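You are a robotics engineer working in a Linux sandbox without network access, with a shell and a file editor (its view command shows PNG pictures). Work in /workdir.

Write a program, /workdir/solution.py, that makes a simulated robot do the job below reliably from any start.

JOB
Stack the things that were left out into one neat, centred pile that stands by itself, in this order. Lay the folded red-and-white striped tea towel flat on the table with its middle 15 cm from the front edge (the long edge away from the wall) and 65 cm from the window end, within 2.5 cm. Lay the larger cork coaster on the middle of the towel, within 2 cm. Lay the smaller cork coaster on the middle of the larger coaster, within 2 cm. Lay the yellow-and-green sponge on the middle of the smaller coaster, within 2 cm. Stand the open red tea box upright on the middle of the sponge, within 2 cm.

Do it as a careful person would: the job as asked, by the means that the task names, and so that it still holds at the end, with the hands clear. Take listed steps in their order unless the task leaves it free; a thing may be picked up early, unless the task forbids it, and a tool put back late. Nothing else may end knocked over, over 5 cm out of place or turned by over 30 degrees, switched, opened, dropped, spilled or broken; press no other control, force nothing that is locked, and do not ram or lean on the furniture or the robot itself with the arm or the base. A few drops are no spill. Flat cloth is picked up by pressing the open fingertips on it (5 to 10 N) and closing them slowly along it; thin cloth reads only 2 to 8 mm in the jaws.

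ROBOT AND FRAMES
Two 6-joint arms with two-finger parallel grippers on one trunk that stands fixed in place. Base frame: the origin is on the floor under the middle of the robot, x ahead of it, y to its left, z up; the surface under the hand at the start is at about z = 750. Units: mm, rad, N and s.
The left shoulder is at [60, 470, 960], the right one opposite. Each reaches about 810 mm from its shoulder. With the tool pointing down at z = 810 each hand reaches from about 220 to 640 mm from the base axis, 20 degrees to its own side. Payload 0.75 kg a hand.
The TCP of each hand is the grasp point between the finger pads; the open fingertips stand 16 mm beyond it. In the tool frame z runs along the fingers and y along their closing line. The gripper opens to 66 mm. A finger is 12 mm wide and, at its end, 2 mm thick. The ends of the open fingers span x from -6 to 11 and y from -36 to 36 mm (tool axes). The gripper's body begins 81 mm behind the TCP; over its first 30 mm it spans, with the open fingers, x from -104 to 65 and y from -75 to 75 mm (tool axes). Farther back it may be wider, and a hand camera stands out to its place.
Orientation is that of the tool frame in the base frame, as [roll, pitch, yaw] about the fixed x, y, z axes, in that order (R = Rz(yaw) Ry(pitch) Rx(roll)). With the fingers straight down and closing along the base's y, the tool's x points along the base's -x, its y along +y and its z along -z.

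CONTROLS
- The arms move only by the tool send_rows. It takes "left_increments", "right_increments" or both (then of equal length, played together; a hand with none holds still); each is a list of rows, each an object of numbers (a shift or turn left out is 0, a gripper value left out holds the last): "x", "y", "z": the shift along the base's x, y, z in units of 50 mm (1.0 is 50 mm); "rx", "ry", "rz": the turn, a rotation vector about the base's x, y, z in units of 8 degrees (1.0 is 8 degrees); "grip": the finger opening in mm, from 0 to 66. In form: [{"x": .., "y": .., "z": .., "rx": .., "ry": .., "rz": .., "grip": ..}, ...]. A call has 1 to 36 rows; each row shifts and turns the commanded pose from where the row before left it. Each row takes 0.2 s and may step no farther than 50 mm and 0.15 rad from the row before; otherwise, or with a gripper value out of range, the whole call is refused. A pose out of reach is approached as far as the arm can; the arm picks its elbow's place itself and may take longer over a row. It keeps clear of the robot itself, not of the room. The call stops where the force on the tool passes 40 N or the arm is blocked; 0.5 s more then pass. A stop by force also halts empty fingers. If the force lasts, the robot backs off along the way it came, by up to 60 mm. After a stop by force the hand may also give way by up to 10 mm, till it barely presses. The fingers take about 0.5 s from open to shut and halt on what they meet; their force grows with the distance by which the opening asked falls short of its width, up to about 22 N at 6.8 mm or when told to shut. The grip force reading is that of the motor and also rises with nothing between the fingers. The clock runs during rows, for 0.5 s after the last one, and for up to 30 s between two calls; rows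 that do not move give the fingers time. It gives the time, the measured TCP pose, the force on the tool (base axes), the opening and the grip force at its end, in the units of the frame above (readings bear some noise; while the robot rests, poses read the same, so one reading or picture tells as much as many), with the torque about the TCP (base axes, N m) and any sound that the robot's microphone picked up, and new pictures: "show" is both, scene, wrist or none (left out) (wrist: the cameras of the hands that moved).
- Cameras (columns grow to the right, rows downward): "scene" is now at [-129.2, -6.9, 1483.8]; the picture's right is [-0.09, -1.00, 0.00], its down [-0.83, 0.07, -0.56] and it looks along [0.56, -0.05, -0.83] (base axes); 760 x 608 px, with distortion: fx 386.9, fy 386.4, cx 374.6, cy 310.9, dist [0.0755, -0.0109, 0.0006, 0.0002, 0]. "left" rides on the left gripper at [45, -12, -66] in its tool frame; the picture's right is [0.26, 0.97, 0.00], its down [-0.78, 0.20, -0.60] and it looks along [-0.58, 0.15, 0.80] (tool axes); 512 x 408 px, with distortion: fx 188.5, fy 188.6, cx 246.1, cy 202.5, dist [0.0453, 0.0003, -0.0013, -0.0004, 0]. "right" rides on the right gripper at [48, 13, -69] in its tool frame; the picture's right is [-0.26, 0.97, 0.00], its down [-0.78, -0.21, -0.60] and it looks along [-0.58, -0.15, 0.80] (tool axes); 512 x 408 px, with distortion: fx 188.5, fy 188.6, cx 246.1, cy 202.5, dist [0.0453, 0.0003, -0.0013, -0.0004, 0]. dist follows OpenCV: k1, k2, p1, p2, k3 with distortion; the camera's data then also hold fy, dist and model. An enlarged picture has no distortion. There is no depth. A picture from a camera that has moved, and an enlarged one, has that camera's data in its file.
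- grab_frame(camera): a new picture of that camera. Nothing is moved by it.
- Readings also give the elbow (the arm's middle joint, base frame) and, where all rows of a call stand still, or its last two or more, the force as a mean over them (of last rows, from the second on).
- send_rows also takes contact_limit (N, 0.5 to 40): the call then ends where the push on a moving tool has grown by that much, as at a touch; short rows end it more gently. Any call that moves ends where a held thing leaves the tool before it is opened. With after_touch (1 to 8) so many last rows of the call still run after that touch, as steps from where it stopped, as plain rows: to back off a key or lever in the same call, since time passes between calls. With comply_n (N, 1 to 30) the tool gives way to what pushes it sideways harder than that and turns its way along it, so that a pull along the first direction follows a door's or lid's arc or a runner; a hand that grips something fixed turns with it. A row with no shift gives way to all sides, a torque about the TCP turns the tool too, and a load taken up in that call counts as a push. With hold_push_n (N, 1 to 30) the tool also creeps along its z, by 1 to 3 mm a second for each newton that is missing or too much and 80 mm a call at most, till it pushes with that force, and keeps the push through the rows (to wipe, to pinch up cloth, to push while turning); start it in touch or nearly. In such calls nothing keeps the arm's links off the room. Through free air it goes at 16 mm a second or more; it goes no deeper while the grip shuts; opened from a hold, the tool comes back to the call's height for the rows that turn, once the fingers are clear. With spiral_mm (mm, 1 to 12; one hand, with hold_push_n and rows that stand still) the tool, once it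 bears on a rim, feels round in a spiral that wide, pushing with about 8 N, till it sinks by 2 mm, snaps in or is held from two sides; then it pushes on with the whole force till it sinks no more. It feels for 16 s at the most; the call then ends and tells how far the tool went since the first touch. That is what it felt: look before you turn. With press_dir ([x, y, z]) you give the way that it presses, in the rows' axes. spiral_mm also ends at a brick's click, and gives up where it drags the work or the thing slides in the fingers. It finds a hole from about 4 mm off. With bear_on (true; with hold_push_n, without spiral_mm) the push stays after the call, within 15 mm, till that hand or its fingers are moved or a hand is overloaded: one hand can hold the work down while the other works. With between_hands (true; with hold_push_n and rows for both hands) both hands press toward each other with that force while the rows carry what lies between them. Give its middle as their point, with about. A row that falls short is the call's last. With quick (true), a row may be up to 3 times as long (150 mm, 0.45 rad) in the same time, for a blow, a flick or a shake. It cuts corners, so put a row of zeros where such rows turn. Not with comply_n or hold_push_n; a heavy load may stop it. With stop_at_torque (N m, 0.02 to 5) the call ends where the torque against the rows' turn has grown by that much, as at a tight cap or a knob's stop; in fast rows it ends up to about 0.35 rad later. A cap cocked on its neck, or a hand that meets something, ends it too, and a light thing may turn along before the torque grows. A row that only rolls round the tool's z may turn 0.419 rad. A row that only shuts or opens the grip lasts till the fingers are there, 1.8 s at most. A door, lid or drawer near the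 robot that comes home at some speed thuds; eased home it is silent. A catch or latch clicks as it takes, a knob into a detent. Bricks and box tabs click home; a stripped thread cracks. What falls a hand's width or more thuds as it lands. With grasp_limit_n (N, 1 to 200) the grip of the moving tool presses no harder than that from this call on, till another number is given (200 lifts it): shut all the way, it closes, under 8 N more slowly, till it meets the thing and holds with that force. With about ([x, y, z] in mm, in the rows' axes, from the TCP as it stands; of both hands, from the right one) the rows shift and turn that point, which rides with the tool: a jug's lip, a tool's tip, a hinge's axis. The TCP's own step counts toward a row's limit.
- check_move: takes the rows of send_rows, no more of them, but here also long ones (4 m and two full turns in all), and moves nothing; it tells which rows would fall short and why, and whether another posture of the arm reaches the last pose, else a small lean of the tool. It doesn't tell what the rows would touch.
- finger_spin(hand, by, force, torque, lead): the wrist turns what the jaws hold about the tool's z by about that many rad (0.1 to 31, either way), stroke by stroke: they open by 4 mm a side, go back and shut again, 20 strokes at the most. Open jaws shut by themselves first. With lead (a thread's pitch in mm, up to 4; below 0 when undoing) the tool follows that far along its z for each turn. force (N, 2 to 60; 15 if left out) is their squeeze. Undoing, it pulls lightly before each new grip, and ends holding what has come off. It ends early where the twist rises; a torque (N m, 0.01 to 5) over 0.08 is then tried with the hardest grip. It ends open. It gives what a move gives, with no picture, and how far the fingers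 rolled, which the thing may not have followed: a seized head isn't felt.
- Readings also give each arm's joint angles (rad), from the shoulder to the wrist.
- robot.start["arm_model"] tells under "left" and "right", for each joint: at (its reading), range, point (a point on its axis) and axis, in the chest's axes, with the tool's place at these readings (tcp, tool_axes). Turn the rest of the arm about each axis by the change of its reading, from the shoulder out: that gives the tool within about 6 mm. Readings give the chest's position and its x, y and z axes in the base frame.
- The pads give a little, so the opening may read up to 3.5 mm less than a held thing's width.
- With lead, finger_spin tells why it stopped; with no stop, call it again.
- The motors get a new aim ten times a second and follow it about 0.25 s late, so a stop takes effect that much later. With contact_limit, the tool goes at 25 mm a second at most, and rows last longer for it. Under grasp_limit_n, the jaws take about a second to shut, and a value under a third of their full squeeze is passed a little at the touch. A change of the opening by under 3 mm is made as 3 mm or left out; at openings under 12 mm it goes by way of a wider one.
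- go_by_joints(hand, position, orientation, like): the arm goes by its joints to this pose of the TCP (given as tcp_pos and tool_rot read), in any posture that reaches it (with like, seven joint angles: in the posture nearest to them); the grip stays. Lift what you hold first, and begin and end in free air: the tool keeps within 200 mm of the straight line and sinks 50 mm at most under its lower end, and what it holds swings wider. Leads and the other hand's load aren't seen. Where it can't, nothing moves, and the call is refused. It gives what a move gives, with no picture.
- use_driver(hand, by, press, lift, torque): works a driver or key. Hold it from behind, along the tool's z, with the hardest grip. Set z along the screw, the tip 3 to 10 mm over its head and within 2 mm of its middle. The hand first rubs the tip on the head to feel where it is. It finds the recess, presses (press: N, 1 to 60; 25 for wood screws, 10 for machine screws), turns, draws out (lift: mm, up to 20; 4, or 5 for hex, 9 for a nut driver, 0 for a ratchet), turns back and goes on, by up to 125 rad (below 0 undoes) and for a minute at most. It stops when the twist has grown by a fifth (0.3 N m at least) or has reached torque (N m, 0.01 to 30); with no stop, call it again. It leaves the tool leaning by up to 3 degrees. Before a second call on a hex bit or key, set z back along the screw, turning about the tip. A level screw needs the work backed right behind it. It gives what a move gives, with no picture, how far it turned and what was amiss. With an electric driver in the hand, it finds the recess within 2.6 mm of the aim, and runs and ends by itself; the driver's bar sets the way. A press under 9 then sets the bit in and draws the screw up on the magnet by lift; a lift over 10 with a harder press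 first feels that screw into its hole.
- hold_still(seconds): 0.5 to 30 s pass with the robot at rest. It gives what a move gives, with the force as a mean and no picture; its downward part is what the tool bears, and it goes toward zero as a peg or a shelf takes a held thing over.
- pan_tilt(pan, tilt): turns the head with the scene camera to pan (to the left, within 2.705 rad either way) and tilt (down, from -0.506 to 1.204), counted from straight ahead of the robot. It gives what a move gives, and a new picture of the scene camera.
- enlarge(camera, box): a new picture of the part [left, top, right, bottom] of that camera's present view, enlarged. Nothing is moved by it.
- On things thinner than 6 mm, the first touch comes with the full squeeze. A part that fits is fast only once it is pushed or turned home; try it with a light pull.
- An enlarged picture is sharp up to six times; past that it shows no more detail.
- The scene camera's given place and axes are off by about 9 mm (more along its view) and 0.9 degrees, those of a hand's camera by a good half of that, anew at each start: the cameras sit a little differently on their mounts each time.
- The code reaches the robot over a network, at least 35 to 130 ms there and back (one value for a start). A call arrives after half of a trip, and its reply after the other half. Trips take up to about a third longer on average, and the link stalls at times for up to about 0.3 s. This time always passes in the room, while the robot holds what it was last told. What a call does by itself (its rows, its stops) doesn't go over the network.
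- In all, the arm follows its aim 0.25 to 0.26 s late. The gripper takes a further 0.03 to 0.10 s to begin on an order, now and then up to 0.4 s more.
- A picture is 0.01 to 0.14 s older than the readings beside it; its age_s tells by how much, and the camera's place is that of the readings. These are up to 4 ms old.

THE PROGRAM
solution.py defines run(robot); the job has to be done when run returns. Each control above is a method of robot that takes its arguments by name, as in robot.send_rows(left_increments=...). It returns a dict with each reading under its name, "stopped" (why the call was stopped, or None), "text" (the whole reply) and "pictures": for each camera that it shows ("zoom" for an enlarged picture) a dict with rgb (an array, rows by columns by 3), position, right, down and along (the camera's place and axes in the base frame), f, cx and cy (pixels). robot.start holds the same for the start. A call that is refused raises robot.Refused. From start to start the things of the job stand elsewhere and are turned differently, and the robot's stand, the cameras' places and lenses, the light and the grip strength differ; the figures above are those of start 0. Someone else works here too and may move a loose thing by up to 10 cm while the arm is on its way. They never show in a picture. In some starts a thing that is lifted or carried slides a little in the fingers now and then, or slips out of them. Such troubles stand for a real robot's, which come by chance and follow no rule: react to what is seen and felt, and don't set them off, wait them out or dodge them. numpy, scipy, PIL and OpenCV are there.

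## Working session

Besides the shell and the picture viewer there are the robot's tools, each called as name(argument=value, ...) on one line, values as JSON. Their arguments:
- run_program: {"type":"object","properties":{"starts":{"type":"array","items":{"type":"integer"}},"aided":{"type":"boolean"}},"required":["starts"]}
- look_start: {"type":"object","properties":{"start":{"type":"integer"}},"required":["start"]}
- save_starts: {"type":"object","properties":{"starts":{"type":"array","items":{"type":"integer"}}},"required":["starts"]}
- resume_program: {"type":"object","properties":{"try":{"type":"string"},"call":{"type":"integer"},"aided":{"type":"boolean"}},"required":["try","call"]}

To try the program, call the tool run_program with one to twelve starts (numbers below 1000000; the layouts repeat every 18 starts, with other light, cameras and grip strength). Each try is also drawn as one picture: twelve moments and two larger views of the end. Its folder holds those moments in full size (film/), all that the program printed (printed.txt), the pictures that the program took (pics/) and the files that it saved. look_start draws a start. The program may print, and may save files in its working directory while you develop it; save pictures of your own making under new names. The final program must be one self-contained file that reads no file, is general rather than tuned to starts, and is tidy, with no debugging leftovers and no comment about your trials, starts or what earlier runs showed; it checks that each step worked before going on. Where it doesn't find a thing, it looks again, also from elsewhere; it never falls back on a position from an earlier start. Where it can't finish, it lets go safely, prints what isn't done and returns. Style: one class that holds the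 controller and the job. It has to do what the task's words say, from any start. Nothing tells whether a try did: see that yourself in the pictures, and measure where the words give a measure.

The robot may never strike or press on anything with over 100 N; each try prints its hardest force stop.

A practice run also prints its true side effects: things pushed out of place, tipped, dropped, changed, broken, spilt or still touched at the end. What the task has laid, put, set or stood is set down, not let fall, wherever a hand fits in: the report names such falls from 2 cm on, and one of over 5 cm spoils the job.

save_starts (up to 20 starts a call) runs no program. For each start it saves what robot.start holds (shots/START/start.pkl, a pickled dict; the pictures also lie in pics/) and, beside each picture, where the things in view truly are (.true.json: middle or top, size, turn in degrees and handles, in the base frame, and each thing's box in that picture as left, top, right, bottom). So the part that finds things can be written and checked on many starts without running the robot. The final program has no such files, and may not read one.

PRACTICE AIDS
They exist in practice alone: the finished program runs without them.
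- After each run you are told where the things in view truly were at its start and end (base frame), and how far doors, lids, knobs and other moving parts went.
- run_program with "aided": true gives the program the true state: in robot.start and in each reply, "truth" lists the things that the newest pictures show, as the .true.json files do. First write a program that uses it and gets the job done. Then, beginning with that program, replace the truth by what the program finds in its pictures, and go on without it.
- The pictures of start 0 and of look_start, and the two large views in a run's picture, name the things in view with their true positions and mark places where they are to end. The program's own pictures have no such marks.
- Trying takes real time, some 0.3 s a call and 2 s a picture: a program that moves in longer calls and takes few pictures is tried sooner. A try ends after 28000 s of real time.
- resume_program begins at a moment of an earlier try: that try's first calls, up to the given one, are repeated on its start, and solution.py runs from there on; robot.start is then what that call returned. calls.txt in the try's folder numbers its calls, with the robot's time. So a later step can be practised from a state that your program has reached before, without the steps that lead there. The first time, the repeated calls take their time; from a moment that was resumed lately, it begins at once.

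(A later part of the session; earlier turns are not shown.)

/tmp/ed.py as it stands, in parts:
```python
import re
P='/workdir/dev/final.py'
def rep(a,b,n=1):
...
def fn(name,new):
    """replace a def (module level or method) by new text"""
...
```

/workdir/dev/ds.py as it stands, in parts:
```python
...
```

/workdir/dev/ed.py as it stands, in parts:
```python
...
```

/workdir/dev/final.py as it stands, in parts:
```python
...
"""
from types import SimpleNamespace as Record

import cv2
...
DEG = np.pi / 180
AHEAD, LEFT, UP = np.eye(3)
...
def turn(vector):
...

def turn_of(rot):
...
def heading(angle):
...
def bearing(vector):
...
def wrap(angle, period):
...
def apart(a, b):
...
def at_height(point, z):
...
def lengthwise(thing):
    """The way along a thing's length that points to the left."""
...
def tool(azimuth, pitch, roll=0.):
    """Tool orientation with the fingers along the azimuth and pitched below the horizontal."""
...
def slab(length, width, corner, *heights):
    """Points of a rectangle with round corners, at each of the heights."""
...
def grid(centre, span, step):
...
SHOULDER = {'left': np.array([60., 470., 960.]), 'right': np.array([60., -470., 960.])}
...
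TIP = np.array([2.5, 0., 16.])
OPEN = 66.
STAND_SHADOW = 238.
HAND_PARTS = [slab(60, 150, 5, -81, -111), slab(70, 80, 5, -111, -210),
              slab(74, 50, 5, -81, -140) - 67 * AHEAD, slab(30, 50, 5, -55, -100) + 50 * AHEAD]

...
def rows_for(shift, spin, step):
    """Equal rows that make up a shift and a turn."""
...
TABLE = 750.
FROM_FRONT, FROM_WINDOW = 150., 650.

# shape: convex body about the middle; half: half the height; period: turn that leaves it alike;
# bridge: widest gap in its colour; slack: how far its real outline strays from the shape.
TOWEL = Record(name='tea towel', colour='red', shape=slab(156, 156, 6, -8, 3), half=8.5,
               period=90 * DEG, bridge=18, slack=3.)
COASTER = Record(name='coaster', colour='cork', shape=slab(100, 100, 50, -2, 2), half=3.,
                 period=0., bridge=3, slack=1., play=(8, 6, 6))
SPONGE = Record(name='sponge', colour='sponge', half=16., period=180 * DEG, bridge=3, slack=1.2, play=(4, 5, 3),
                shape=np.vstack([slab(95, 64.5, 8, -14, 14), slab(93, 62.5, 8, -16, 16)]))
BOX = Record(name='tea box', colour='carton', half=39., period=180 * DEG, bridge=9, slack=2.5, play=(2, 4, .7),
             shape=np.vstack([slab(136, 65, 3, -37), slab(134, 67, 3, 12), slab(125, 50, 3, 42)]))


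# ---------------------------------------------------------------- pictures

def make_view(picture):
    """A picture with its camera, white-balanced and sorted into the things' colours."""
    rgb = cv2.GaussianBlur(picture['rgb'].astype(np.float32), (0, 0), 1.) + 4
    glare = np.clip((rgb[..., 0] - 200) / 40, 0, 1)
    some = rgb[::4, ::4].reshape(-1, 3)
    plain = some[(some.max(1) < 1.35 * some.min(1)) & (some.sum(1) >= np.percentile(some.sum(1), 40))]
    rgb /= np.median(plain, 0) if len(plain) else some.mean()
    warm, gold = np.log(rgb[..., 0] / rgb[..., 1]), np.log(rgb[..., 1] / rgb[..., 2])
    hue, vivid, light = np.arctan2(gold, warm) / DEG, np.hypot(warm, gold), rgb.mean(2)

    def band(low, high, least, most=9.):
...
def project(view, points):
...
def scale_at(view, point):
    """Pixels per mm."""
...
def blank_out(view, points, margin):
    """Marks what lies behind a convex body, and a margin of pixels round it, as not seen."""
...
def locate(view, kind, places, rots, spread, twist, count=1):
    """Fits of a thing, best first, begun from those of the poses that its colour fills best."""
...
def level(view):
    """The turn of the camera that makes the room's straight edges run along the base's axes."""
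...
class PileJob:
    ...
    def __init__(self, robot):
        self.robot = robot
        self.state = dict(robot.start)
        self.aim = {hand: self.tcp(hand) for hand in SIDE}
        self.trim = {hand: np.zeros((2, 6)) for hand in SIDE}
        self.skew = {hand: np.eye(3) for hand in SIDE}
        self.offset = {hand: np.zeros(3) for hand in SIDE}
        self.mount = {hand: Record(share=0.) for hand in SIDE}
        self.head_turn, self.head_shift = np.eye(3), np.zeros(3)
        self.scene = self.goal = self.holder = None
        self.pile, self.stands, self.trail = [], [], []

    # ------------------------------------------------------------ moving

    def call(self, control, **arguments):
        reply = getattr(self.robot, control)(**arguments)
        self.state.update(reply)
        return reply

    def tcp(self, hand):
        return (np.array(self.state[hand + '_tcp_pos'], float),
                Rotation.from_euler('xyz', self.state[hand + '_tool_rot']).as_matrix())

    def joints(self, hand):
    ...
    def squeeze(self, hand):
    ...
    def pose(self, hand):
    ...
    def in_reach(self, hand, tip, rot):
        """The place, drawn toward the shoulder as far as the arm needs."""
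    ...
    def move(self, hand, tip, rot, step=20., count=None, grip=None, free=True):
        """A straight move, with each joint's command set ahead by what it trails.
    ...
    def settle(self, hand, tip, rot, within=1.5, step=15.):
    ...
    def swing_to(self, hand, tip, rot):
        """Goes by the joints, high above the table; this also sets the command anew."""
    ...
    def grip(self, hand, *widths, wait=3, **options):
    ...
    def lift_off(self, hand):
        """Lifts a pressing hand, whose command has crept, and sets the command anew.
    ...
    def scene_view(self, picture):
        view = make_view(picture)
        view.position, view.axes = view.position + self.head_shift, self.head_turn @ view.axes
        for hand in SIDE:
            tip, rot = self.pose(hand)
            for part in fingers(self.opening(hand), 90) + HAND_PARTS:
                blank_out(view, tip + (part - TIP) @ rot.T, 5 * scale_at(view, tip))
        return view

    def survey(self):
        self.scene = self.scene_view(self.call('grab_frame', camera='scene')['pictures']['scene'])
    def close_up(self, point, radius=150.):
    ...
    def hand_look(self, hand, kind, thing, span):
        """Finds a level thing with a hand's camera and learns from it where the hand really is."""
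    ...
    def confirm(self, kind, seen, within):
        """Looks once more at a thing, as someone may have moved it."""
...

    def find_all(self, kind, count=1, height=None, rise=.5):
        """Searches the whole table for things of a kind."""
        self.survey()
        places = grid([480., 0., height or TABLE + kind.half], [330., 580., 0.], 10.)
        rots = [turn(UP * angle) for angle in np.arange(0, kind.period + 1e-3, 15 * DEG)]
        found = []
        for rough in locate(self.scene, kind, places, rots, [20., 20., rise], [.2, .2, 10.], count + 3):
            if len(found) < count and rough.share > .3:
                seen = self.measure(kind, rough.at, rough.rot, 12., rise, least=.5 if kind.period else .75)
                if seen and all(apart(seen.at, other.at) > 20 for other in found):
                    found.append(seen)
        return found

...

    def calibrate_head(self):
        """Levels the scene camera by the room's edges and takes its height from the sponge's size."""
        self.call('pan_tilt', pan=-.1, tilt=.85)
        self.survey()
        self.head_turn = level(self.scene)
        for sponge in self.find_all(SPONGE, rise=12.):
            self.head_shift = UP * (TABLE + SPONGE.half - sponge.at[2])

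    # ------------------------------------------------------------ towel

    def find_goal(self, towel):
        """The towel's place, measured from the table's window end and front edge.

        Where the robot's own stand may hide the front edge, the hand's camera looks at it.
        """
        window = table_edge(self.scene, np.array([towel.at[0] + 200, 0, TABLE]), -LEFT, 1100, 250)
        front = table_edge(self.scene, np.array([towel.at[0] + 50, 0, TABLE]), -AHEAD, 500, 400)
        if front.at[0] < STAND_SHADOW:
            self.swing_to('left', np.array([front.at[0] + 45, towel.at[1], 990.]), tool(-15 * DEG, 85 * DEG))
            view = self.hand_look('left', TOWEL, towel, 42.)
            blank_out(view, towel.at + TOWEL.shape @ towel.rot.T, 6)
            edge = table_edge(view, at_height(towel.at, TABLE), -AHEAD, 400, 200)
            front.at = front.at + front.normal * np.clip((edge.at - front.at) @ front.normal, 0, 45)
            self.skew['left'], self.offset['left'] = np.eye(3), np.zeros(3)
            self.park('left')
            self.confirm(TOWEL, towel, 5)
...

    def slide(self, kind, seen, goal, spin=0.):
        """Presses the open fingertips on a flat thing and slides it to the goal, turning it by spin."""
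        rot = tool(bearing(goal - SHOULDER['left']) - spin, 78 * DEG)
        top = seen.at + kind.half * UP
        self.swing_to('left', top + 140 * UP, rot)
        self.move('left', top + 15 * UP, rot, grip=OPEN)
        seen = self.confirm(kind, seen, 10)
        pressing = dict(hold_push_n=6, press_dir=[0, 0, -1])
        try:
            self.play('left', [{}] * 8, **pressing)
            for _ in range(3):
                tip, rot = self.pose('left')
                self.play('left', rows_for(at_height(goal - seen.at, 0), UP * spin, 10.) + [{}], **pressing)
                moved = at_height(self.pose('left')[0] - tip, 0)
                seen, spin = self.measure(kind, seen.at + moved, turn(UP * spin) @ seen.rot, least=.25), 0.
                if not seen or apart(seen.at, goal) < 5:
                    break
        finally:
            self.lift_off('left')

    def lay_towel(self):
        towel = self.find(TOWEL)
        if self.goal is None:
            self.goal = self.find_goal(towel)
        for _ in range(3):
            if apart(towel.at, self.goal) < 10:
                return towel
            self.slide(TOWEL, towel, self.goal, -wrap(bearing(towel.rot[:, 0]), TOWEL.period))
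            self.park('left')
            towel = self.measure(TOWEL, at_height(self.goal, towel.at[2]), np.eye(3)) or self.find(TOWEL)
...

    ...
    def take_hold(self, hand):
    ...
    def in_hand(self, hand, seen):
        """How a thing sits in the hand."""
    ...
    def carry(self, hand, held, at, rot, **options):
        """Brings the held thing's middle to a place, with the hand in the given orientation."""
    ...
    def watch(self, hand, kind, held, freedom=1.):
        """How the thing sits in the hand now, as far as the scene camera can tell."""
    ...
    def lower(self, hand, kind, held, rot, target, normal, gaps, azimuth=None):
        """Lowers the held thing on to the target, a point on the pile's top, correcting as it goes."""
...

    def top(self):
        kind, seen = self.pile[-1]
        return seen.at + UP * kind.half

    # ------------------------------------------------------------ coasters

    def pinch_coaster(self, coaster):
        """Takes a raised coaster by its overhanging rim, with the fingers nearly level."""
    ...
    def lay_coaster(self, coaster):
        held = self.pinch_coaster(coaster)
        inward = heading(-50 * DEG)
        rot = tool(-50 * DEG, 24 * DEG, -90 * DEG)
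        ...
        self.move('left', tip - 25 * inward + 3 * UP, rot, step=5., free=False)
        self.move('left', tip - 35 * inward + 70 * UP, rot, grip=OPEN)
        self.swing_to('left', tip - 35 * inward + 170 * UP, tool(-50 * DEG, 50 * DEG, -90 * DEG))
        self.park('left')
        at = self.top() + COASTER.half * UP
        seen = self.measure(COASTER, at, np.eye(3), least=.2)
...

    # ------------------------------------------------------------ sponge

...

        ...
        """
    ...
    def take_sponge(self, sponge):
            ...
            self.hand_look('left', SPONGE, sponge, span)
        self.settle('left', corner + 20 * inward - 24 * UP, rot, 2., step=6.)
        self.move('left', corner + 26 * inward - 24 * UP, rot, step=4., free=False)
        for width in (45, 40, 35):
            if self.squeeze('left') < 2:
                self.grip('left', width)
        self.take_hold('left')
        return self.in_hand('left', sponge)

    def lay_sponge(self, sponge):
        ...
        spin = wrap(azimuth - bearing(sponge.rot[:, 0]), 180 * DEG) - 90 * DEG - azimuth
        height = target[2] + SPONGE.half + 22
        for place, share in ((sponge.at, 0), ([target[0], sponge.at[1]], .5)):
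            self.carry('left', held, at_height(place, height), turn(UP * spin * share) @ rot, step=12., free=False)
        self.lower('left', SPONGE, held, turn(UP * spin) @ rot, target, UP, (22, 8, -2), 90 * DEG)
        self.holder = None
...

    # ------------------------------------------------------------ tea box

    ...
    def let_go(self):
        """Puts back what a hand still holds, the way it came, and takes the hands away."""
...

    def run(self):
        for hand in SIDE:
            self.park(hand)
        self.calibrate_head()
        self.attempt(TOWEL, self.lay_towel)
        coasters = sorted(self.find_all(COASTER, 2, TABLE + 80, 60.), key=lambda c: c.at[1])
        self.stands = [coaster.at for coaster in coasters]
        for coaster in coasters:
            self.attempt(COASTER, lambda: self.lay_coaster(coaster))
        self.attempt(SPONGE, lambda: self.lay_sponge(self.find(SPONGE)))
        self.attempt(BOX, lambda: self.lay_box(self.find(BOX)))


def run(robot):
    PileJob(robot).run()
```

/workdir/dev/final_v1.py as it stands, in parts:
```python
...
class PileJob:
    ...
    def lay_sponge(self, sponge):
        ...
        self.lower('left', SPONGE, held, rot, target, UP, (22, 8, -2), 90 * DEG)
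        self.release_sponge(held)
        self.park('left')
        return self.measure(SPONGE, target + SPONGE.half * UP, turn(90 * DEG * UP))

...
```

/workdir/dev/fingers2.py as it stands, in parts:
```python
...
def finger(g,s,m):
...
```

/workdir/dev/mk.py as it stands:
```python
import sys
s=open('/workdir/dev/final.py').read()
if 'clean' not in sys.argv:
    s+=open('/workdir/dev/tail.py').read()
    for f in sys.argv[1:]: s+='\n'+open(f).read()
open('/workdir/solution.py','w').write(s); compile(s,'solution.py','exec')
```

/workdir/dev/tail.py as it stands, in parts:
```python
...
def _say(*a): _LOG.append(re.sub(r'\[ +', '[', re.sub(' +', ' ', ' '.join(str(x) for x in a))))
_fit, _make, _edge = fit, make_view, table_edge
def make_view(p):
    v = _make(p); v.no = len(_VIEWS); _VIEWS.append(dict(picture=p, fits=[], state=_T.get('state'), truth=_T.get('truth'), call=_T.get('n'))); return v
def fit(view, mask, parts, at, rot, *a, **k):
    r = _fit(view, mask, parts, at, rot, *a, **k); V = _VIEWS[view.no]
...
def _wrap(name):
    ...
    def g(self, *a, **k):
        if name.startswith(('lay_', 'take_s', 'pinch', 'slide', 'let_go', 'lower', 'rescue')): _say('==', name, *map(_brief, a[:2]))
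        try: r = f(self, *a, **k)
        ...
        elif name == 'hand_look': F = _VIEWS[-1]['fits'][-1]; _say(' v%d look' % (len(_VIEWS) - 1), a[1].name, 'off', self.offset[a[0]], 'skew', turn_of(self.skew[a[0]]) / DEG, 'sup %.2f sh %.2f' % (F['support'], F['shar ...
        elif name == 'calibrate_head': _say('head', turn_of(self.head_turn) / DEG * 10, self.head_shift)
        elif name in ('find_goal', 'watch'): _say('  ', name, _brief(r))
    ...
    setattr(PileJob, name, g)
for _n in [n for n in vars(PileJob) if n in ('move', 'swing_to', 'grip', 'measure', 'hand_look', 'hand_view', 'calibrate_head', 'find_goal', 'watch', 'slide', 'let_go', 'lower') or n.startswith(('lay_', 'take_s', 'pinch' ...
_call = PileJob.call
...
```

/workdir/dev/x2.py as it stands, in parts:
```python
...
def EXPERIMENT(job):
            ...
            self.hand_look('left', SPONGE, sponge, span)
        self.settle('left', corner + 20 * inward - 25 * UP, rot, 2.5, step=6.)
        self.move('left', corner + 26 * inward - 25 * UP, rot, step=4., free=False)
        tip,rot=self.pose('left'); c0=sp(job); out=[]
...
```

```bash
cd /workdir && cat > /tmp/e3.py <<'EOF'
import sys; sys.path.insert(0,'/workdir/dev')
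from ed import *
rep("from types import SimpleNamespace as Record\n","from contextlib import suppress\nfrom types import SimpleNamespace as Record\n")
s=open(P).read()
a=s.index("# shape: convex body about"); b=s.index("# ---------------------------------------------------------------- pictures")
s=s[:a]+'''# shape: convex body about the middle; half: half the height; period: turn that leaves it alike;
# bridge: widest gap in its colour; slack: how far its real outline strays from the shape;
# plain: share of its outline that shows when nothing hides it; play: how far it may sag and tilt in the hand.
TOWEL = Record(name='tea towel', colour='red', half=8.5, period=90 * DEG, bridge=18, slack=3., plain=.5,
               shape=slab(156, 156, 6, -8, 3))
COASTER = Record(name='coaster', colour='cork', half=3., period=0., bridge=3, slack=1., plain=.72,
                 play=(8, 6, 6), shape=slab(100, 100, 50, -2, 2))
BOTH_COASTERS = Record(**{**vars(COASTER), 'shape': slab(100, 100, 50, -8, 2)})
SPONGE = Record(name='sponge', colour='sponge', half=16., period=180 * DEG, bridge=3, slack=1.2, plain=.65,
                play=(7, 6, 6), shape=np.vstack([slab(95, 64.5, 8, -14, 14), slab(93, 62.5, 8, -16, 16)]))
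BOX = Record(name='tea box', colour='carton', half=39., period=180 * DEG, bridge=9, slack=2.5, plain=.6,
             play=(2, 2, .7), shape=np.vstack([slab(136, 65, 3, -37), slab(134, 67, 3, 12), slab(125, 50, 3, 42)]))
ORDER = [TOWEL, COASTER, COASTER, SPONGE, BOX]


def lying_turns(kind):
    return [turn(UP * angle) for angle in np.arange(0, kind.period + 1e-3, 15 * DEG)]


def body(kind, seen):
    return seen.at + kind.shape @ seen.rot.T


'''+s[b:]
open(P,'w').write(s)
rep("FROM_FRONT, FROM_WINDOW = 150., 650.\n","FROM_FRONT, FROM_WINDOW = 150., 650.\nCENTRED = 12.\nTRIES = 5\n")
rep("STAND_SHADOW = 238.\n","STAND_SHADOW = 238.\nHEAD_PAN, HEAD_TILT = -.1, .85\n")
rep("""        self.scene = self.goal = self.holder = None
        self.pile, self.stands, self.trail = [], [], []
""","""        self.scene = self.goal = self.holder = self.right_aim = None
        self.pile, self.stands, self.trail, self.hidden = [], [], [], []
""")
fn('call','''
    def call(self, control, **arguments):
        try:
            reply = getattr(self.robot, control)(**arguments)
        except self.robot.Refused as refusal:
            raise RuntimeError('%s was refused (%s)' % (control, refusal)) from refusal
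        self.state.update(reply)
        return reply
''')
rep("view.position + self.head_shift, self.head_turn @ view.axes","view.position + self.head_shift, view.axes @ self.head_turn")
rep("""                blank_out(view, tip + (part - TIP) @ rot.T, 5 * scale_at(view, tip))
""","""                blank_out(view, tip + (part - TIP) @ rot.T, 5 * scale_at(view, tip))
        for part in self.hidden:
            blank_out(view, part, 2)
""")
fn('survey','''
    def survey(self, pan=HEAD_PAN):
        self.scene = self.scene_view(self.call('pan_tilt', pan=pan, tilt=HEAD_TILT)['pictures']['scene'])
''')
fn('measure','''
    def measure(self, kind, at, rot=None, span=30., rise=.5, tilt=(.2, .2), least=None):
        """Where the scene camera sees a thing near a place, or None; rise and tilt are its freedom."""
        view = self.close_up(at)
        for other, seen in self.pile:
            if seen.at[2] > at[2] + 2 or (other is kind and seen.at[2] < at[2] - 2):
                blank_out(view, body(other, seen), 3)
        rots = lying_turns(kind) if rot is None else [turn(UP * angle * DEG) @ rot for angle in (0, -10, 10)]
        fits = locate(view, kind, grid(at, [span, span, 0], 4.), rots, [20., 20., rise], [*tilt, 10.])
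        return fits[0] if fits and fits[0].share > (least or kind.plain) else None
''')
fn('find_all','''
    def search(self, kind, count, height, rise):
        """Up to count things of a kind in the scene camera's view, other than on the pile."""
        places = grid([480., 0., height], [330., 580., 0.], 10.)
        if self.pile and kind is not TOWEL:
            places = places[np.linalg.norm(project(self.scene, places) - project(self.scene, self.top()), axis=1)
                            > 55 * scale_at(self.scene, self.top())]
        found = []
        for rough in locate(self.scene, kind, places, lying_turns(kind), [20., 20., rise], [.2, .2, 10.], count + 3):
            if len(found) < count and rough.share > .3:
                seen = self.measure(kind, rough.at, rough.rot, 12., rise)
                if seen and all(apart(seen.at, other.at) > 20 for other in found):
                    found.append(seen)
        return found
''')
fn('find','''
    def find(self, kind):
        """The next thing of a kind for the pile, looked for also with the head turned to both sides.

        The coasters look alike in size, so the one nearer to the window is taken as the larger.
        """
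        count = max(sum(other is kind for other in ORDER[len(self.pile):]), 1)
        height, rise = (TABLE + 80, 60.) if kind is COASTER else (TABLE + kind.half, .5)
        found = []
        for aside in (0, .4, -.4):
            self.survey(HEAD_PAN + aside)
            found = max(found, self.search(kind, count, height, rise), key=len)
            if len(found) == count:
                break
        if aside:
            self.survey()
        if not found:
            raise RuntimeError('the %s is not to be seen' % kind.name)
        return min(found, key=lambda seen: seen.at[1])

    def top(self):
        """The middle of the pile's top, or the towel's place while there is no pile."""
        if not self.pile:
            return self.goal
        kind, seen = self.pile[-1]
        return seen.at + UP * kind.half

    def on_pile(self, kind):
        """The thing, if it lies on top of the pile."""
        at = self.top() + kind.half * UP
        if self.pile and self.pile[-1][0] is kind:
            return self.measure(kind, at, span=60., least=.2) or self.measure(BOTH_COASTERS, at)
        return self.measure(kind, at, span=60.)
''')
# remove the older top()
s=open(P).read()
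old='''    def top(self):
        kind, seen = self.pile[-1]
        return seen.at + UP * kind.half

'''
assert s.count(old)==1; open(P,'w').write(s.replace(old,''))
fn('calibrate_head','''
    def calibrate_head(self):
        """Levels the scene camera by the room's edges and takes its height from the sponge's size."""
        self.survey()
        self.head_turn = self.scene.axes.T @ level(self.scene) @ self.scene.axes
        self.survey()
        for sponge in self.search(SPONGE, 1, TABLE + SPONGE.half, 12.):
            self.head_shift = UP * (TABLE + SPONGE.half - sponge.at[2])
''')
rep("""            self.swing_to('left', np.array([front.at[0] + 45, towel.at[1], 990.]), tool(-15 * DEG, 85 * DEG))
            view = self.hand_look('left', TOWEL, towel, 42.)
            blank_out(view, towel.at + TOWEL.shape @ towel.rot.T, 6)
""","""            self.hidden = [np.array([front.at[0] - 50, towel.at[1], TABLE]) + slab(100, 300, 1, 0)]
            towel = self.confirm(TOWEL, towel, 20)
            self.swing_to('left', np.array([front.at[0] + 25, towel.at[1], 990.]), tool(-15 * DEG, 90 * DEG))
            view = self.hand_look('left', TOWEL, towel, 56.)
            blank_out(view, body(TOWEL, towel), 6)
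""")
fn('slide','''
    def slide(self, kind, seen, goal, spin=0.):
        """Presses the open fingertips on a flat thing and slides it to the goal, turning it by spin.

        A towel that already bears something is pressed on its border.
        """
        azimuth, top = bearing(goal - SHOULDER['left']) - spin, seen.at + kind.half * UP
        if kind is TOWEL and self.pile[1:]:
            azimuth += wrap(bearing(seen.rot[:, 0]) - azimuth, TOWEL.period)
            top = top - 66 * heading(azimuth)
        rot = tool(azimuth, 78 * DEG)
        self.swing_to('left', top + 140 * UP, rot)
        if self.pile:
            self.hand_look('left', *self.pile[0], 42.)
        self.move('left', top + 15 * UP, rot, grip=OPEN)
        seen = self.confirm(kind, seen, 10)
        pressing = dict(hold_push_n=6, press_dir=[0, 0, -1])
        try:
            self.play('left', [{}] * 8, **pressing)
            for _ in range(3):
                tip, rot = self.pose('left')
                self.play('left', rows_for(at_height(goal - seen.at, 0), UP * spin, 10.) + [{}], **pressing)
                moved = at_height(self.pose('left')[0] - tip, 0)
                seen, spin = self.measure(kind, seen.at + moved, turn(UP * spin) @ seen.rot, least=.25), 0.
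                if not seen or apart(seen.at, goal) < 5:
                    break
        finally:
            self.lift_off('left')
''')
fn('lay_towel','''
    def lay_towel(self, towel):
        """Slides the towel, which lies flat already, to its place and squares it to the table."""
        if self.goal is None:
            self.goal = self.find_goal(towel)
        self.slide(TOWEL, towel, self.goal, -wrap(bearing(towel.rot[:, 0]), TOWEL.period))

    def follow_towel(self):
        """Looks where the pile's towel is now, and tells how far that is from its place."""
        before = self.pile[0][1]
        now = self.measure(TOWEL, before.at, before.rot, least=.3) or self.find(TOWEL)
        if apart(now.at, before.at) > 5:
            spin = turn(UP * wrap(bearing(now.rot[:, 0]) - bearing(before.rot[:, 0]), TOWEL.period))
            self.pile = [(kind, Record(at=now.at + spin @ (seen.at - before.at), rot=spin @ seen.rot))
                         for kind, seen in self.pile]
        return apart(now.at, self.goal)

    def keep_pile(self):
        """Draws the pile back by its towel if it has been shifted."""
        if self.pile and self.follow_towel() > CENTRED + 5:
            self.slide(*self.pile[0], self.goal)
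            self.let_go()
            self.follow_towel()
''')
s=open(P).read()
a=s.index("        self.move('left', tip - 35 * inward + 70 * UP, rot, grip=OPEN)"); b=s.index("    # ------------------------------------------------------------ sponge")
s=s[:a]+'''        self.move('left', tip - 35 * inward + 70 * UP, rot, grip=OPEN)
        self.swing_to('left', tip - 35 * inward + 170 * UP, tool(-50 * DEG, 50 * DEG, -90 * DEG))

'''+s[b:]
open(P,'w').write(s)
rep("""        held = self.pinch_coaster(coaster)
""","""        \"\"\"Brings a raised coaster to the pile, or centres one that lies there already.\"\"\"
        if apart(coaster.at, self.top()) < 90 and coaster.at[2] < TABLE + 40:
            return self.slide(COASTER, coaster, self.top())
        if coaster.at[2] < TABLE + 40:
            raise RuntimeError('the coaster lies flat on the table')
        self.stands.append(coaster.at)
        held = self.pinch_coaster(coaster)
""")
rep("""        for width in (45, 40, 35):
            if self.squeeze('left') < 2:
                self.grip('left', width)
        self.take_hold('left')
        return self.in_hand('left', sponge)
""","""        self.grip('left', 50, 38)
        if self.squeeze('left') < 2.8:
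            self.grip('left', 33)
        self.take_hold('left')
        return self.in_hand('left', sponge)

    def release_sponge(self, held):
        \"\"\"Backs out of the sponge's corner and sees that it doesn't cling to a finger.\"\"\"
        self.holder = None
        tip, rot = self.pose('left')
        outward = -heading(bearing(rot[:, 2]))
        for _ in range(3):
            self.grip('left', 46, 56, OPEN)
            lying = self.measure(SPONGE, self.top() + SPONGE.half * UP, rot @ held.rot, least=.25)
            self.move('left', tip + 14 * outward + 3 * UP, rot, step=4., free=False)
            self.move('left', tip + 22 * outward + 22 * UP, rot, step=6., free=False)
            again = lying and self.measure(SPONGE, lying.at, lying.rot, least=.25)
            if not lying or (again and apart(again.at, lying.at) < 9):
                return
            self.move('left', tip + 14 * outward, rot, step=6., free=False)
            self.move('left', tip, rot, step=4., free=False)
            self.grip('left', 50)
        raise RuntimeError('the sponge clings to a finger')
""")
rep("- 24 * UP, rot, 2., step=6.)","- 25 * UP, rot, 2.5, step=6.)")
rep("corner + 26 * inward - 24 * UP","corner + 26 * inward - 25 * UP")
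s=open(P).read()
a=s.index("        self.holder = None\n        self.grip('left', 52, 60, OPEN)"); b=s.index("    # ------------------------------------------------------------ tea box")
s=s[:a]+"        self.release_sponge(held)\n\n"+s[b:]
open(P,'w').write(s)
rep("        self.lower('left', SPONGE, held, turn(UP * spin) @ rot, target, UP, (22, 8, -2), 90 * DEG)","        held = self.lower('left', SPONGE, held, turn(UP * spin) @ rot, target, UP, (22, 8, -2), 90 * DEG)")
rep("height = target[2] + SPONGE.half + 22","height = target[2] + SPONGE.half + 26")
fn('lay_box','''
    def aim_right_hand(self, rot):
        """Learns where the right hand really is from one look at the sponge on the pile."""
        above = self.top() + [-10, -70, 170]
        self.swing_to('right', self.in_reach('right', above, rot), rot)
        if self.right_aim is None:
            self.move('right', self.top() + [0, -25, 70], rot, grip=OPEN)
            self.hand_look('right', *self.pile[-1], 42.)
            self.right_aim = self.skew['right'], self.offset['right']
            self.move('right', self.in_reach('right', above, rot), rot)
        self.skew['right'], self.offset['right'] = self.right_aim

    def lay_box(self, box):
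        """Carries the open box by its near wall and stands it along the sponge."""
        along = lengthwise(box)
        rot = tool(bearing(along), 62 * DEG)
        wall = box.at - 28 * np.cross(along, UP) + BOX.half * UP
        self.aim_right_hand(rot)
        self.move('right', self.in_reach('right', wall + 100 * UP, rot), rot, step=30.)
        self.move('right', wall + 50 * UP, rot, grip=42)
        self.settle('right', wall + 18 * UP, rot, 2.5)
        self.confirm(BOX, box, 6)
        self.move('right', wall - 22 * UP, rot, step=6., free=False)
        self.grip('right', 0, wait=7, grasp_limit_n=10)
        self.take_hold('right')
        held = self.in_hand('right', box)
        target = self.top()
        height = target[2] + BOX.half + 22
        for place in (box.at, [target[0], box.at[1]]):
            self.carry('right', held, at_height(place, height), rot, step=12.)
            held = self.watch('right', BOX, held)
        self.lower('right', BOX, held, rot, target, UP, (22, 8, -3), bearing(self.pile[-1][1].rot[:, 0]))
        self.holder = None
        self.grip('right', 16, 23, 30)
        tip, rot = self.pose('right')
        self.move('right', tip + 60 * UP, rot, step=6., free=False)
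''')
fn('attempt','''
    def stack(self, kind, lay):
        """Lays a thing on the pile, and anew until it is seen to lie centred there."""
        seen = None
        for _ in range(TRIES):
            try:
                if not seen:
                    self.keep_pile()
                lay(seen or self.find(kind))
            except RuntimeError as trouble:
                print('Looking again, as %s.' % trouble)
            self.let_go()
            seen = self.goal is not None and self.on_pile(kind)
            if seen and apart(seen.at, self.top()) < CENTRED:
                self.pile.append((kind, seen))
                return
        raise RuntimeError('the %s does not come to its place' % kind.name)
''')
s=open(P).read()
a=s.index("    def run(self):"); b=s.index("def run(robot):")
s=s[:a]+'''    def run(self):
        ways = [self.lay_towel, self.lay_coaster, self.lay_coaster, self.lay_sponge, self.lay_box]
        try:
            self.let_go()
            self.calibrate_head()
            for kind, lay in zip(ORDER, ways):
                self.stack(kind, lay)
            if self.follow_towel() > CENTRED + 10:
                raise RuntimeError('the pile has shifted from its place')
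            print('The pile stands.')
        except RuntimeError as trouble:
            with suppress(RuntimeError):
                self.let_go()
            print('Not done, as %s.' % trouble)
            for kind in ORDER[len(self.pile):]:
                print('Not in its place: %s.' % kind.name)


'''+s[b:]
open(P,'w').write(s)
EOF
python3 /tmp/e3.py && python3 - <<'EOF'
s=open('/workdir/dev/tail.py').read()
s=s.replace("elif name == 'calibrate_head': _say('head', turn_of(self.head_turn) / DEG * 10, self.head_shift)","elif name == 'calibrate_head': _say('head', turn_of(self.head_turn) / DEG * 10, self.head_shift)")
s=s.replace("'rescue')): _say","'rescue', 'release')): _say").replace("'pinch', 'rescue'))]","'pinch', 'rescue', 'release'))]")
open('/workdir/dev/tail.py','w').write(s)
EOF
python3 dev/mk.py; python3 -m pyflakes dev/final.py 2>/dev/null; wc -l dev/final.py
```

```text
961 dev/final.py
```

run_program(starts=[41,52,53,11], aided=true)

```text
start 41: the program ran to its end; ended at 218 s after 148 calls; force stops 0; side effects: none; picture: runs/019_start41/film.png
truly, at the start (base frame, mm): folded tea towel middle [350.0, 365.0, 758.0], turned -118.0 degrees; table top [630.0, 150.0, 750.0], turned -90.0 degrees; coaster middle [550.0, -100.0, 848.0], turned -90.0 degrees; coaster middle [600.0, 70.0, 853.0], turned -90.0 degrees; sponge middle [595.0, 218.0, 766.0]; tea box middle [369.0, -362.0, 789.0], turned -90.0 degrees; mug middle [560.0, -82.0, 797.0], turned 90.0 degrees; blue ice cream ball middle [613.0, -220.0, 779.0], turned -10.0 degrees; green ice cream ball middle [631.0, -188.0, 779.0], turned -50.0 degrees; milk jug middle [618.0, 70.0, 800.0], turned 0.0 degrees; blue ice cream ball middle [630.0, -208.0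, 767.0], turned 110.0 degrees; small bowl middle [650.0, -220.0, 773.0], turned -90.0 degrees; green ice cream ball middle [650.0, -221.0, 767.0], turned -90.0 degrees; green ice cream ball middle [668.0, -188.0, 779.0], turned -90.0 degrees; green ice cream ball middle [649.0, -245.0, 767.0], turned -50.0 degrees; green ice cream ball middle [671.0, -208.0, 767.0], turned 30.0 degrees
truly, at the end (base frame, mm): folded tea towel middle [400.0, 47.0, 758.0], turned -96.0 degrees; table top [630.0, 150.0, 750.0], turned -90.0 degrees; coaster middle [395.0, 48.0, 769.0], turned -77.0 degrees; coaster middle [394.0, 39.0, 775.0], turned -90.0 degrees; sponge middle [401.0, 41.0, 794.0]; tea box middle [401.0, 38.0, 849.0], turned -85.0 degrees; window handle middle [246.0, -699.0, 1287.0], turned to 0.0 degrees (shut 0.0, open 90.0); mug middle [570.0, 445.0, 797.0], turned 110.0 degrees; tall glass middle [590.0, 550.0, 825.0], turned -90.0 degrees; cocoa biscuit middle [605.0, -459.0, 761.0], turned -90.0 degrees; pint glass middle [570.0, 661.0, 825.0], turned -90.0 degrees; paper straw middle [592.0, 682.0, 858.0], turned 48.0 degrees; cocoa biscuit middle [605.0, -511.0, 761.0], turned -86.0 degrees; side plate middle [625.0, -485.0, 760.0], turned -90.0 degrees
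truly, parts that move: window handle turns from 0 (shut) to 90 (open) degrees: 0 at the start, 0 to 0 on the way, 0 at the end; syrup pump slides from 0 (shut) to 13 (open) mm: -0 at the start, -0 to -0 on the way, -0 at the end
Looking again, as the right hand has lost its hold.
The pile stands.

start 52: the program ran to its end; ended at 216 s after 145 calls; force stops 0; side effects: none; picture: runs/019_start52/film.png
truly, at the start (base frame, mm): folded tea towel middle [430.0, 159.0, 758.0], turned -171.0 degrees; table top [630.0, 150.0, 750.0], turned -90.0 degrees; coaster middle [550.0, -100.0, 848.0], turned -90.0 degrees; coaster middle [600.0, 70.0, 853.0], turned -90.0 degrees; sponge middle [594.0, 268.0, 766.0]; tea box middle [313.0, -329.0, 789.0], turned -90.0 degrees; mug middle [560.0, -82.0, 797.0], turned 90.0 degrees; milk jug middle [618.0, 70.0, 800.0], turned 0.0 degrees; blue ice cream ball middle [613.0, -220.0, 779.0], turned -10.0 degrees; mug middle [570.0, 445.0, 797.0], turned 110.0 degrees; green ice cream ball middle [631.0, -188.0, 779.0], turned -50.0 degrees; blue ice cream ball middle [630.0, -208.0, 767.0], turned 110.0 degrees; green ice cream ball middle [628.0, -233.0, 767.0], turned 150.0 degrees; small bowl middle [650.0, -220.0, 773.0], turned -90.0 degrees; green ice cream ball middle [668.0, -188.0, 779.0], turned -90.0 degrees; green ice cream ball middle [650.0, -220.0, 767.0], turned -90.0 degrees
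truly, at the end (base frame, mm): folded tea towel middle [396.0, 49.0, 758.0], turned -179.0 degrees; table top [630.0, 150.0, 750.0], turned -90.0 degrees; coaster middle [392.0, 50.0, 769.0], turned -75.0 degrees; coaster middle [387.0, 53.0, 775.0], turned -89.0 degrees; sponge middle [391.0, 48.0, 794.0]; tea box middle [392.0, 43.0, 849.0], turned -93.0 degrees; window handle middle [246.0, -699.0, 1287.0], turned to 0.0 degrees (shut 0.0, open 90.0); mug middle [570.0, 445.0, 797.0], turned 110.0 degrees; tall glass middle [590.0, 550.0, 825.0], turned -90.0 degrees; cocoa biscuit middle [605.0, -459.0, 761.0], turned -90.0 degrees; pint glass middle [569.0, 661.0, 825.0], turned -90.0 degrees; paper straw middle [598.0, 671.0, 858.0], turned 15.0 degrees; cocoa biscuit middle [605.0, -511.0, 761.0], turned -86.0 degrees; paper straw middle [592.0, 682.0, 858.0], turned 48.0 degrees; side plate middle [625.0, -485.0, 760.0], turned -90.0 degrees; cocoa biscuit middle [645.0, -459.0, 761.0], turned -94.0 degrees
truly, parts that move: window handle turns from 0 (shut) to 90 (open) degrees: 0 at the start, 0 to 0 on the way, 0 at the end
The pile stands.

start 53: the program ran to its end; ended at 265 s after 171 calls; force stops 1, the hardest at 40 N; side effects: none; picture: runs/019_start53/film.png
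truly, at the start (base frame, mm): folded tea towel middle [373.0, 235.0, 758.0], turned -69.0 degrees; table top [630.0, 150.0, 750.0], turned -90.0 degrees; coaster middle [550.0, -100.0, 848.0], turned -90.0 degrees; coaster middle [600.0, 70.0, 853.0], turned -90.0 degrees; sponge middle [617.0, 277.0, 766.0]; tea box middle [280.0, -247.0, 789.0], turned -90.0 degrees; mug middle [570.0, 445.0, 797.0], turned 110.0 degrees; mug middle [560.0, -82.0, 797.0], turned 90.0 degrees; milk jug middle [618.0, 70.0, 800.0], turned 0.0 degrees; opened yoghurt bottle middle [715.0, 350.0, 799.0], turned 80.0 degrees; tall glass middle [590.0, 550.0, 825.0], turned -90.0 degrees; round glass middle [710.0, 480.0, 796.0], turned -90.0 degrees; crumpled foil lid middle [751.0, 282.0, 753.0], turned -38.0 degrees; paper straw middle [573.0, 631.0, 858.0], turned -84.0 degrees; blue ice cream ball middle [613.0, -220.0, 779.0], turned -10.0 degrees; green ice cream ball middle [631.0, -188.0, 779.0], turned -50.0 degrees
truly, at the end (base frame, mm): folded tea towel middle [400.0, 45.0, 758.0], turned -81.0 degrees; table top [630.0, 150.0, 750.0], turned -90.0 degrees; coaster middle [399.0, 49.0, 769.0], turned -80.0 degrees; coaster middle [403.0, 45.0, 775.0], turned -93.0 degrees; sponge middle [409.0, 43.0, 794.0]; tea box middle [408.0, 40.0, 849.0], turned -95.0 degrees; mug middle [570.0, 445.0, 797.0], turned 110.0 degrees; tall glass middle [590.0, 550.0, 825.0], turned -90.0 degrees; paper straw middle [545.0, 680.0, 858.0], turned 145.0 degrees; cocoa biscuit middle [605.0, -459.0, 761.0], turned -90.0 degrees; pint glass middle [570.0, 661.0, 825.0], turned -90.0 degrees; paper straw middle [592.0, 682.0, 858.0], turned 48.0 degrees; cocoa biscuit middle [605.0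, -511.0, 761.0], turned -86.0 degrees; side plate middle [625.0, -485.0, 760.0], turned -90.0 degrees; cocoa biscuit middle [645.0, -459.0, 761.0], turned -94.0 degrees
truly, parts that move: window handle turns from 0 (shut) to 90 (open) degrees: 0 at the start, 0 to 0 on the way, 0 at the end; syrup pump slides from 0 (shut) to 13 (open) mm: -0 at the start, -0 to -0 on the way, -0 at the end
Looking again, as the left arm was stopped (stopped in row 5 (left hand): the force on the tool passed its limit at 40 N (the readings are from after the stop); the commanded pose is now the measured one).
The pile stands.

start 11: the program ran to its end; ended at 196 s after 141 calls; force stops 0; side effects: none; picture: runs/019_start11/film.png
truly, at the start (base frame, mm): folded tea towel middle [283.0, 327.0, 758.0], turned 88.0 degrees; table top [580.0, 150.0, 750.0], turned -90.0 degrees; coaster middle [500.0, -100.0, 848.0], turned -90.0 degrees; coaster middle [550.0, 70.0, 853.0], turned -90.0 degrees; sponge middle [599.0, 202.0, 766.0]; tea box middle [312.0, -275.0, 789.0], turned -90.0 degrees; mug middle [510.0, -82.0, 797.0], turned 90.0 degrees; blue ice cream ball middle [563.0, -220.0, 779.0], turned -10.0 degrees; green ice cream ball middle [581.0, -188.0, 779.0], turned -50.0 degrees; milk jug middle [568.0, 70.0, 800.0], turned 0.0 degrees; blue ice cream ball middle [580.0, -208.0, 767.0], turned 110.0 degrees; green ice cream ball middle [578.0, -233.0, 767.0], turned 150.0 degrees; green ice cream ball middle [600.0, -195.0, 767.0], turned 70.0 degrees; green ice cream ball middle [618.0, -188.0, 779.0], turned -90.0 degrees; small bowl middle [600.0, -220.0, 773.0], turned -90.0 degrees; green ice cream ball middle [600.0, -220.0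, 767.0], turned -90.0 degrees
truly, at the end (base frame, mm): folded tea towel middle [364.0, 48.0, 758.0], turned 88.0 degrees; table top [580.0, 150.0, 750.0], turned -90.0 degrees; coaster middle [362.0, 51.0, 769.0], turned -75.0 degrees; coaster middle [363.0, 48.0, 775.0], turned -93.0 degrees; sponge middle [360.0, 45.0, 794.0]; tea box middle [360.0, 42.0, 849.0], turned -87.0 degrees; mug middle [520.0, 445.0, 797.0], turned 110.0 degrees; paper straw middle [522.0, 631.0, 858.0], turned -84.0 degrees; tall glass middle [540.0, 550.0, 825.0], turned -90.0 degrees; paper straw middle [535.0, 635.0, 858.0], turned -50.0 degrees; cocoa biscuit middle [555.0, -459.0, 761.0], turned -90.0 degrees; cocoa biscuit middle [555.0, -511.0, 761.0], turned -86.0 degrees; paper straw middle [548.0, 671.0, 858.0], turned 15.0 degrees; paper straw middle [542.0, 682.0, 858.0], turned 48.0 degrees; pint glass middle [519.0, 661.0, 825.0], turned -90.0 degrees; side plate middle [575.0, -485.0, 760.0], turned -90.0 degrees
truly, parts that move: syrup pump slides from 0 (shut) to 13 (open) mm: -0 at the start, -0 to -0 on the way, -0 at the end
The pile stands.
```

```bash
cd /workdir; grep -B9 -A8 -m1 '^!!' runs/019_start41/log.txt | cut -c1-150; echo; grep -B9 -A14 -m1 'STOP' runs/019_start53/log.txt | cut -c1-150; echo; grep -E 'edge|find_goal|towel|head' runs/019_start11/log.txt | head -15 | cut -c1-150
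```

```text
left_tcp_pos: [319.8, 430.5, 1070.7]
left_tool_rot: [-3.142, -0.004, 3.141]
left_wrist_force: [3.3, 0.0, 1.9]
left_moment: [-0.03, 0.22, -0.02]
left_opening: 65.7
left_grasp_force: 0.1
left_joint angles: [0.15, -0.316, 0.0, 1.864, 0.002, 1.597, 0.148]
left_elbow: [23.9, 475.0, 1264.0]
right
!! move RuntimeError('the right hand has lost its hold')
== let_go
 #119 move r [342.7 -386.9 902.9] [1.4 1.2 1.8] F [-1. 2. -11.] op 0.0 18.5 [-1 -5 129 30 61 -104]
 #120 move r [343.3 -387.5 953. ] [0.6 -0.6 3. ] F [-0. 2. -10.] op 0.0 18.4 [-1 -10 123 28 70 -99]
 #121 swing_to r [320.1 -430.1 1055.6] [0.1 -0.1 0.6] F [-0. -2. -10.] op 0.0 18.8 [9 -18 106 0 91 8]
 v43 measure tea box exp [403.1 37.5 849.2] None TRUE [354.0, -365.0, 789.0] yaw -91.0 tilt 0
 v44 measure tea towel exp [400.6 43.6 758.1] <[401.4 42.8 757.6] yaw -6 tilt 0.2 sup 1.00 sh 0.92> TRUE [400.0, 47.0, 758.0] yaw -96.0 tilt 0
 v46 measure tea box exp [356.9 -369.1 788.9] <[356.1 -369.3 788.9] yaw 89 tilt 0.0 sup 0.85 sh 0.85> TRUE [354.0, -365.0, 789.0] yaw -91.0 tilt 0
== lay_box <[356.1 -369.3 788.9] yaw 89 tilt 0.0 sup 0.85 sh 0.85>

 #91 move l [603.9 244.8 814.3] [0.5 -0.3 3.5] F [-3. 1. -9.] op 36.3 2.5 [26 52 53 -10 70 76]
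 #92 move l [375.6 289.7 814.4] [2.4 -0.7 3.5] F [14. -5. -7.] op 36.3 3.0 [25 9 129 17 28 -32]
== lower left sponge
 #93 move l [418.3 76.7 806.8] [-0.3 -0. -0. ] F [-17. 16. 1.] op 36.3 3.0 [41 43 72 19 65 -100]
 v33 measure sponge exp [403.2 46.6 816.5] <[395. 50.1 813.8] yaw -87 tilt 7.1 sup 0.81 sh 0.62> TRUE [398.0, 52.0, 809.0] yaw None tilt None
 watch <[-35.9 2.2 1.8] yaw 130 tilt 158.8>
 #95 move l [427.2 71.4 791.2] [0.2 0.1 0. ] F [-20. 14. 2.] op 36.3 3.2 [38 48 66 25 69 -108]
 v34 measure sponge exp [403.7 46.6 802.4] <[402.5 46.7 801.5] yaw -89 tilt 1.4 sup 0.82 sh 0.66> TRUE [405.0, 48.0, 796.0] yaw None tilt None
 watch <[-36.3 1.4 3. ] yaw 130 tilt 158.1>
 STOP stopped in row 5 (left hand): the force on the tool passed its limit at 40 N (the readings are from after the stop); the commanded pose is now t
left_tcp_pos: [429.5, 76.0, 801.8]
left_tool_rot: [3.086, 0.428, 0.742]
left_wrist_force: [-4.2, 1.4, 1.2]
left_moment: [-0.02, -0.3, 0.08]
left_opening: 37.2
left_grasp_force: 3.5
left_joint angles: [0.663, 0.853, 0.0, 1.161, 0.466, 1.183, -1.918]
left_elbow: [268.8, 306.8, 1111.9]
right_t
!! move RuntimeError('the left arm was stopped (stopped in row 5 (left hand): the force on the tool passed its limit at 40 N (the readings are from af
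== let_go
 #98 move l [430.8 69.5 805.7] [3.7 -2. 14.5] F [3. -3. -8.] op 37.2 2.4 [38 47 66 25 69 -108]
 #99 move l [424.8 72.6 824.8] [6.6 -4.1 18. ] F [20. -16. -4.] op 37.2 3.0 [41 41 71 19 65 -100]
 #100 move l [380.6 284.9 831.6] [5. -4.8 17.2] F [13. -8. -7.] op 37.2 2.5 [26 7 128 12 30 -26]

head [-15.9 0.6 -1.4] [0. 0. 3.6]
 v4 measure tea towel exp [278.4 335.3 758.3] <[279.7 333.3 757.8] yaw -1 tilt 0.6 sup 0.67 sh 0.67> TRUE [283.0, 327.0, 758.0] yaw 88.0 tilt 0
== lay_towel <[279.7 333.3 757.8] yaw -1 tilt 0.6 sup 0.67 sh 0.67>
 edge [479.7 -592.5 750. ] [0. -100. 0.]
 edge [203.7 0. 750. ] [-100. 0. 0.]
 v5 measure tea towel exp [279.7 333.3 757.8] <[274.4 333.6 757.4] yaw -2 tilt 0.8 sup 0.97 sh 0.70> TRUE [283.0, 327.0, 758.0] yaw 88.0 tilt 0
 v6 look tea towel off [-25.2 9.8 -9.8] skew [-0.6 8.3 4. ] sup 0.87 sh 0.87 mount 0.69 [-3.4 0. 3.4]
 edge [205.4 334.2 750. ] [-100. 0.9 0. ]
 v7 measure tea towel exp [274.4 333.6 757.4] <[274.6 333.9 757.1] yaw -2 tilt 1.0 sup 0.97 sh 0.70> TRUE [283.0, 327.0, 758.0] yaw 88.0 tilt 0
 find_goal [353.7 57.5 750. ]
== slide tea towel <[279.7 333.3 757.8] yaw -1 tilt 0.6 sup 0.67 sh 0.67>
 v8 measure tea towel exp [279.7 333.3 757.8] <[274. 334.3 757.6] yaw -1 tilt 0.6 sup 0.95 sh 0.46> TRUE [283.0, 327.0, 758.0] yaw 88.0 tilt 0
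 v9 measure tea towel exp [353.7 66.6 757.6] <[347.8 61.5 757.5] yaw -1 tilt 0.6 sup 0.97 sh 0.69> TRUE [360.0, 54.0, 756.0] yaw 88.0 tilt 0
 v10 measure tea towel exp [350.9 55.8 757.5] <[350.9 55.9 757.4] yaw -1 tilt 0.5 sup 0.98 sh 0.70> TRUE [363.0, 49.0, 756.0] yaw 88.0 tilt 0
 v11 measure tea towel exp [353.7 57.5 758.5] <[352.2 54.7 758.4] yaw -1 tilt 0.3 sup 0.98 sh 0.98> TRUE [363.0, 48.0, 758.0] yaw 88.0 tilt 0
```

```bash
cd /workdir && grep -A22 -m1 '== lay_box' runs/019_start41/log.txt | grep -E '^ (#|v|STOP)' | cut -c1-150; grep -A12 '== lay_box' runs/019_start41/log.txt | tail -8 | cut -c1-150; python3 dev/show.py 3 500 019_start11 6 019_start41 39-42 019_start53 34
```

```text
 #108 swing_to r [393.1 -33.4 979.8] [-0. -0.9 -0.4] F [-14. -15. -4.] op 66.1 0.1 [45 24 73 21 64 -51]
 #109 move r [404.6 11.7 880.4] [1.5 -0.8 0.2] F [-14. -16. 1.] op 66.1 0.1 [48 37 70 23 54 -53]
 v41 look sponge off [-0.5 3.1 0.9] skew [2.4 -1.2 2.4] sup 1.00 sh 0.92 mount 0.66 [4.7 -3.7 -3.4]
 #111 move r [394.2 -34. 979.2] [1.1 -1.5 -1. ] F [2. 3. -8.] op 66.1 0.1 [46 26 70 19 67 -46]
 #112 move r [341.7 -368.1 927.4] [-1.3 -1.2 -0.5] F [16. -0. -0.] op 66.1 0.0 [3 -8 126 29 64 -98]
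 #113 move r [346.4 -366.8 878.3] [3.4 0.2 0.4] F [3. -1. 7.] op 42.2 0.1 [3 -2 131 32 54 -104]
 #114 move r [343.4 -366.4 846. ] [0.4 0.6 0.1] F [3. 0. 8.] op 42.2 0.2 [3 3 133 35 49 -109]
 v42 measure tea box exp [371. -366.8 788.9] <[371. -366.5 789. ] yaw 90 tilt 0.1 sup 0.80 sh 0.62> TRUE [369.0, -362.0, 789.0] yaw -90.0 tilt 0
 #116 move r [343.7 -366.5 806.3] [0.7 0.5 0.4] F [4. 0. 7.] op 42.2 0.1 [3 10 135 40 42 -117]
 #117 grip r [341.9 -367.1 805. ] F [2. -2. 8.] op 2.7 10.3 [3 10 135 40 42 -116]
 STOP stopped in row 7 (right hand): the held thing left the tool; the commanded pose is now the measured one | t: 171.3
 v47 measure tea box exp [356.1 -369.3 788.9] <[355.8 -368.8 788.9] yaw 89 tilt 0.1 sup 0.79 sh 0.62> TRUE [354.0, -365.0, 789.0] yaw -91.0 tilt 0
 #131 move r [328.7 -368.8 807.2] [0.7 0. 1.3] F [2. -0. 7.] op 42.6 0.1 [3 7 138 42 41 -117]
 #132 grip r [327.9 -368.4 806.3] F [-0. -1. 7.] op 2.7 9.7 [3 7 138 42 40 -117]
 #133 move r [326. -368.2 887.8] [-2. 0.2 -0.8] F [0. 0. -12.] op 2.7 10.2 [3 -6 133 31 56 -102]
 v48 measure tea box exp [354. -369. 870.2] <[358.3 -368.6 871.7] yaw 90 tilt 1.5 sup 0.81 sh 0.63> TRUE [356.0, -364.0, 872.0] yaw -91.0 tilt 0
 watch <[7.5 -32.4 14.1] yaw 179 tilt 152.7>
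 #135 move r [371.1 -369.3 888.3] [0.4 -0.5 1.2] F [-15. 1. -2.] op 2.7 9.4 [2 1 124 31 57 -101]
 v49 measure tea box exp [403.4 -369.9 872.2] <[403. -369.9 872.4] yaw 90 tilt 2.1 sup 0.67 sh 0.53> TRUE [401.0, -365.0, 872.0] yaw -91.0 tilt 0
```

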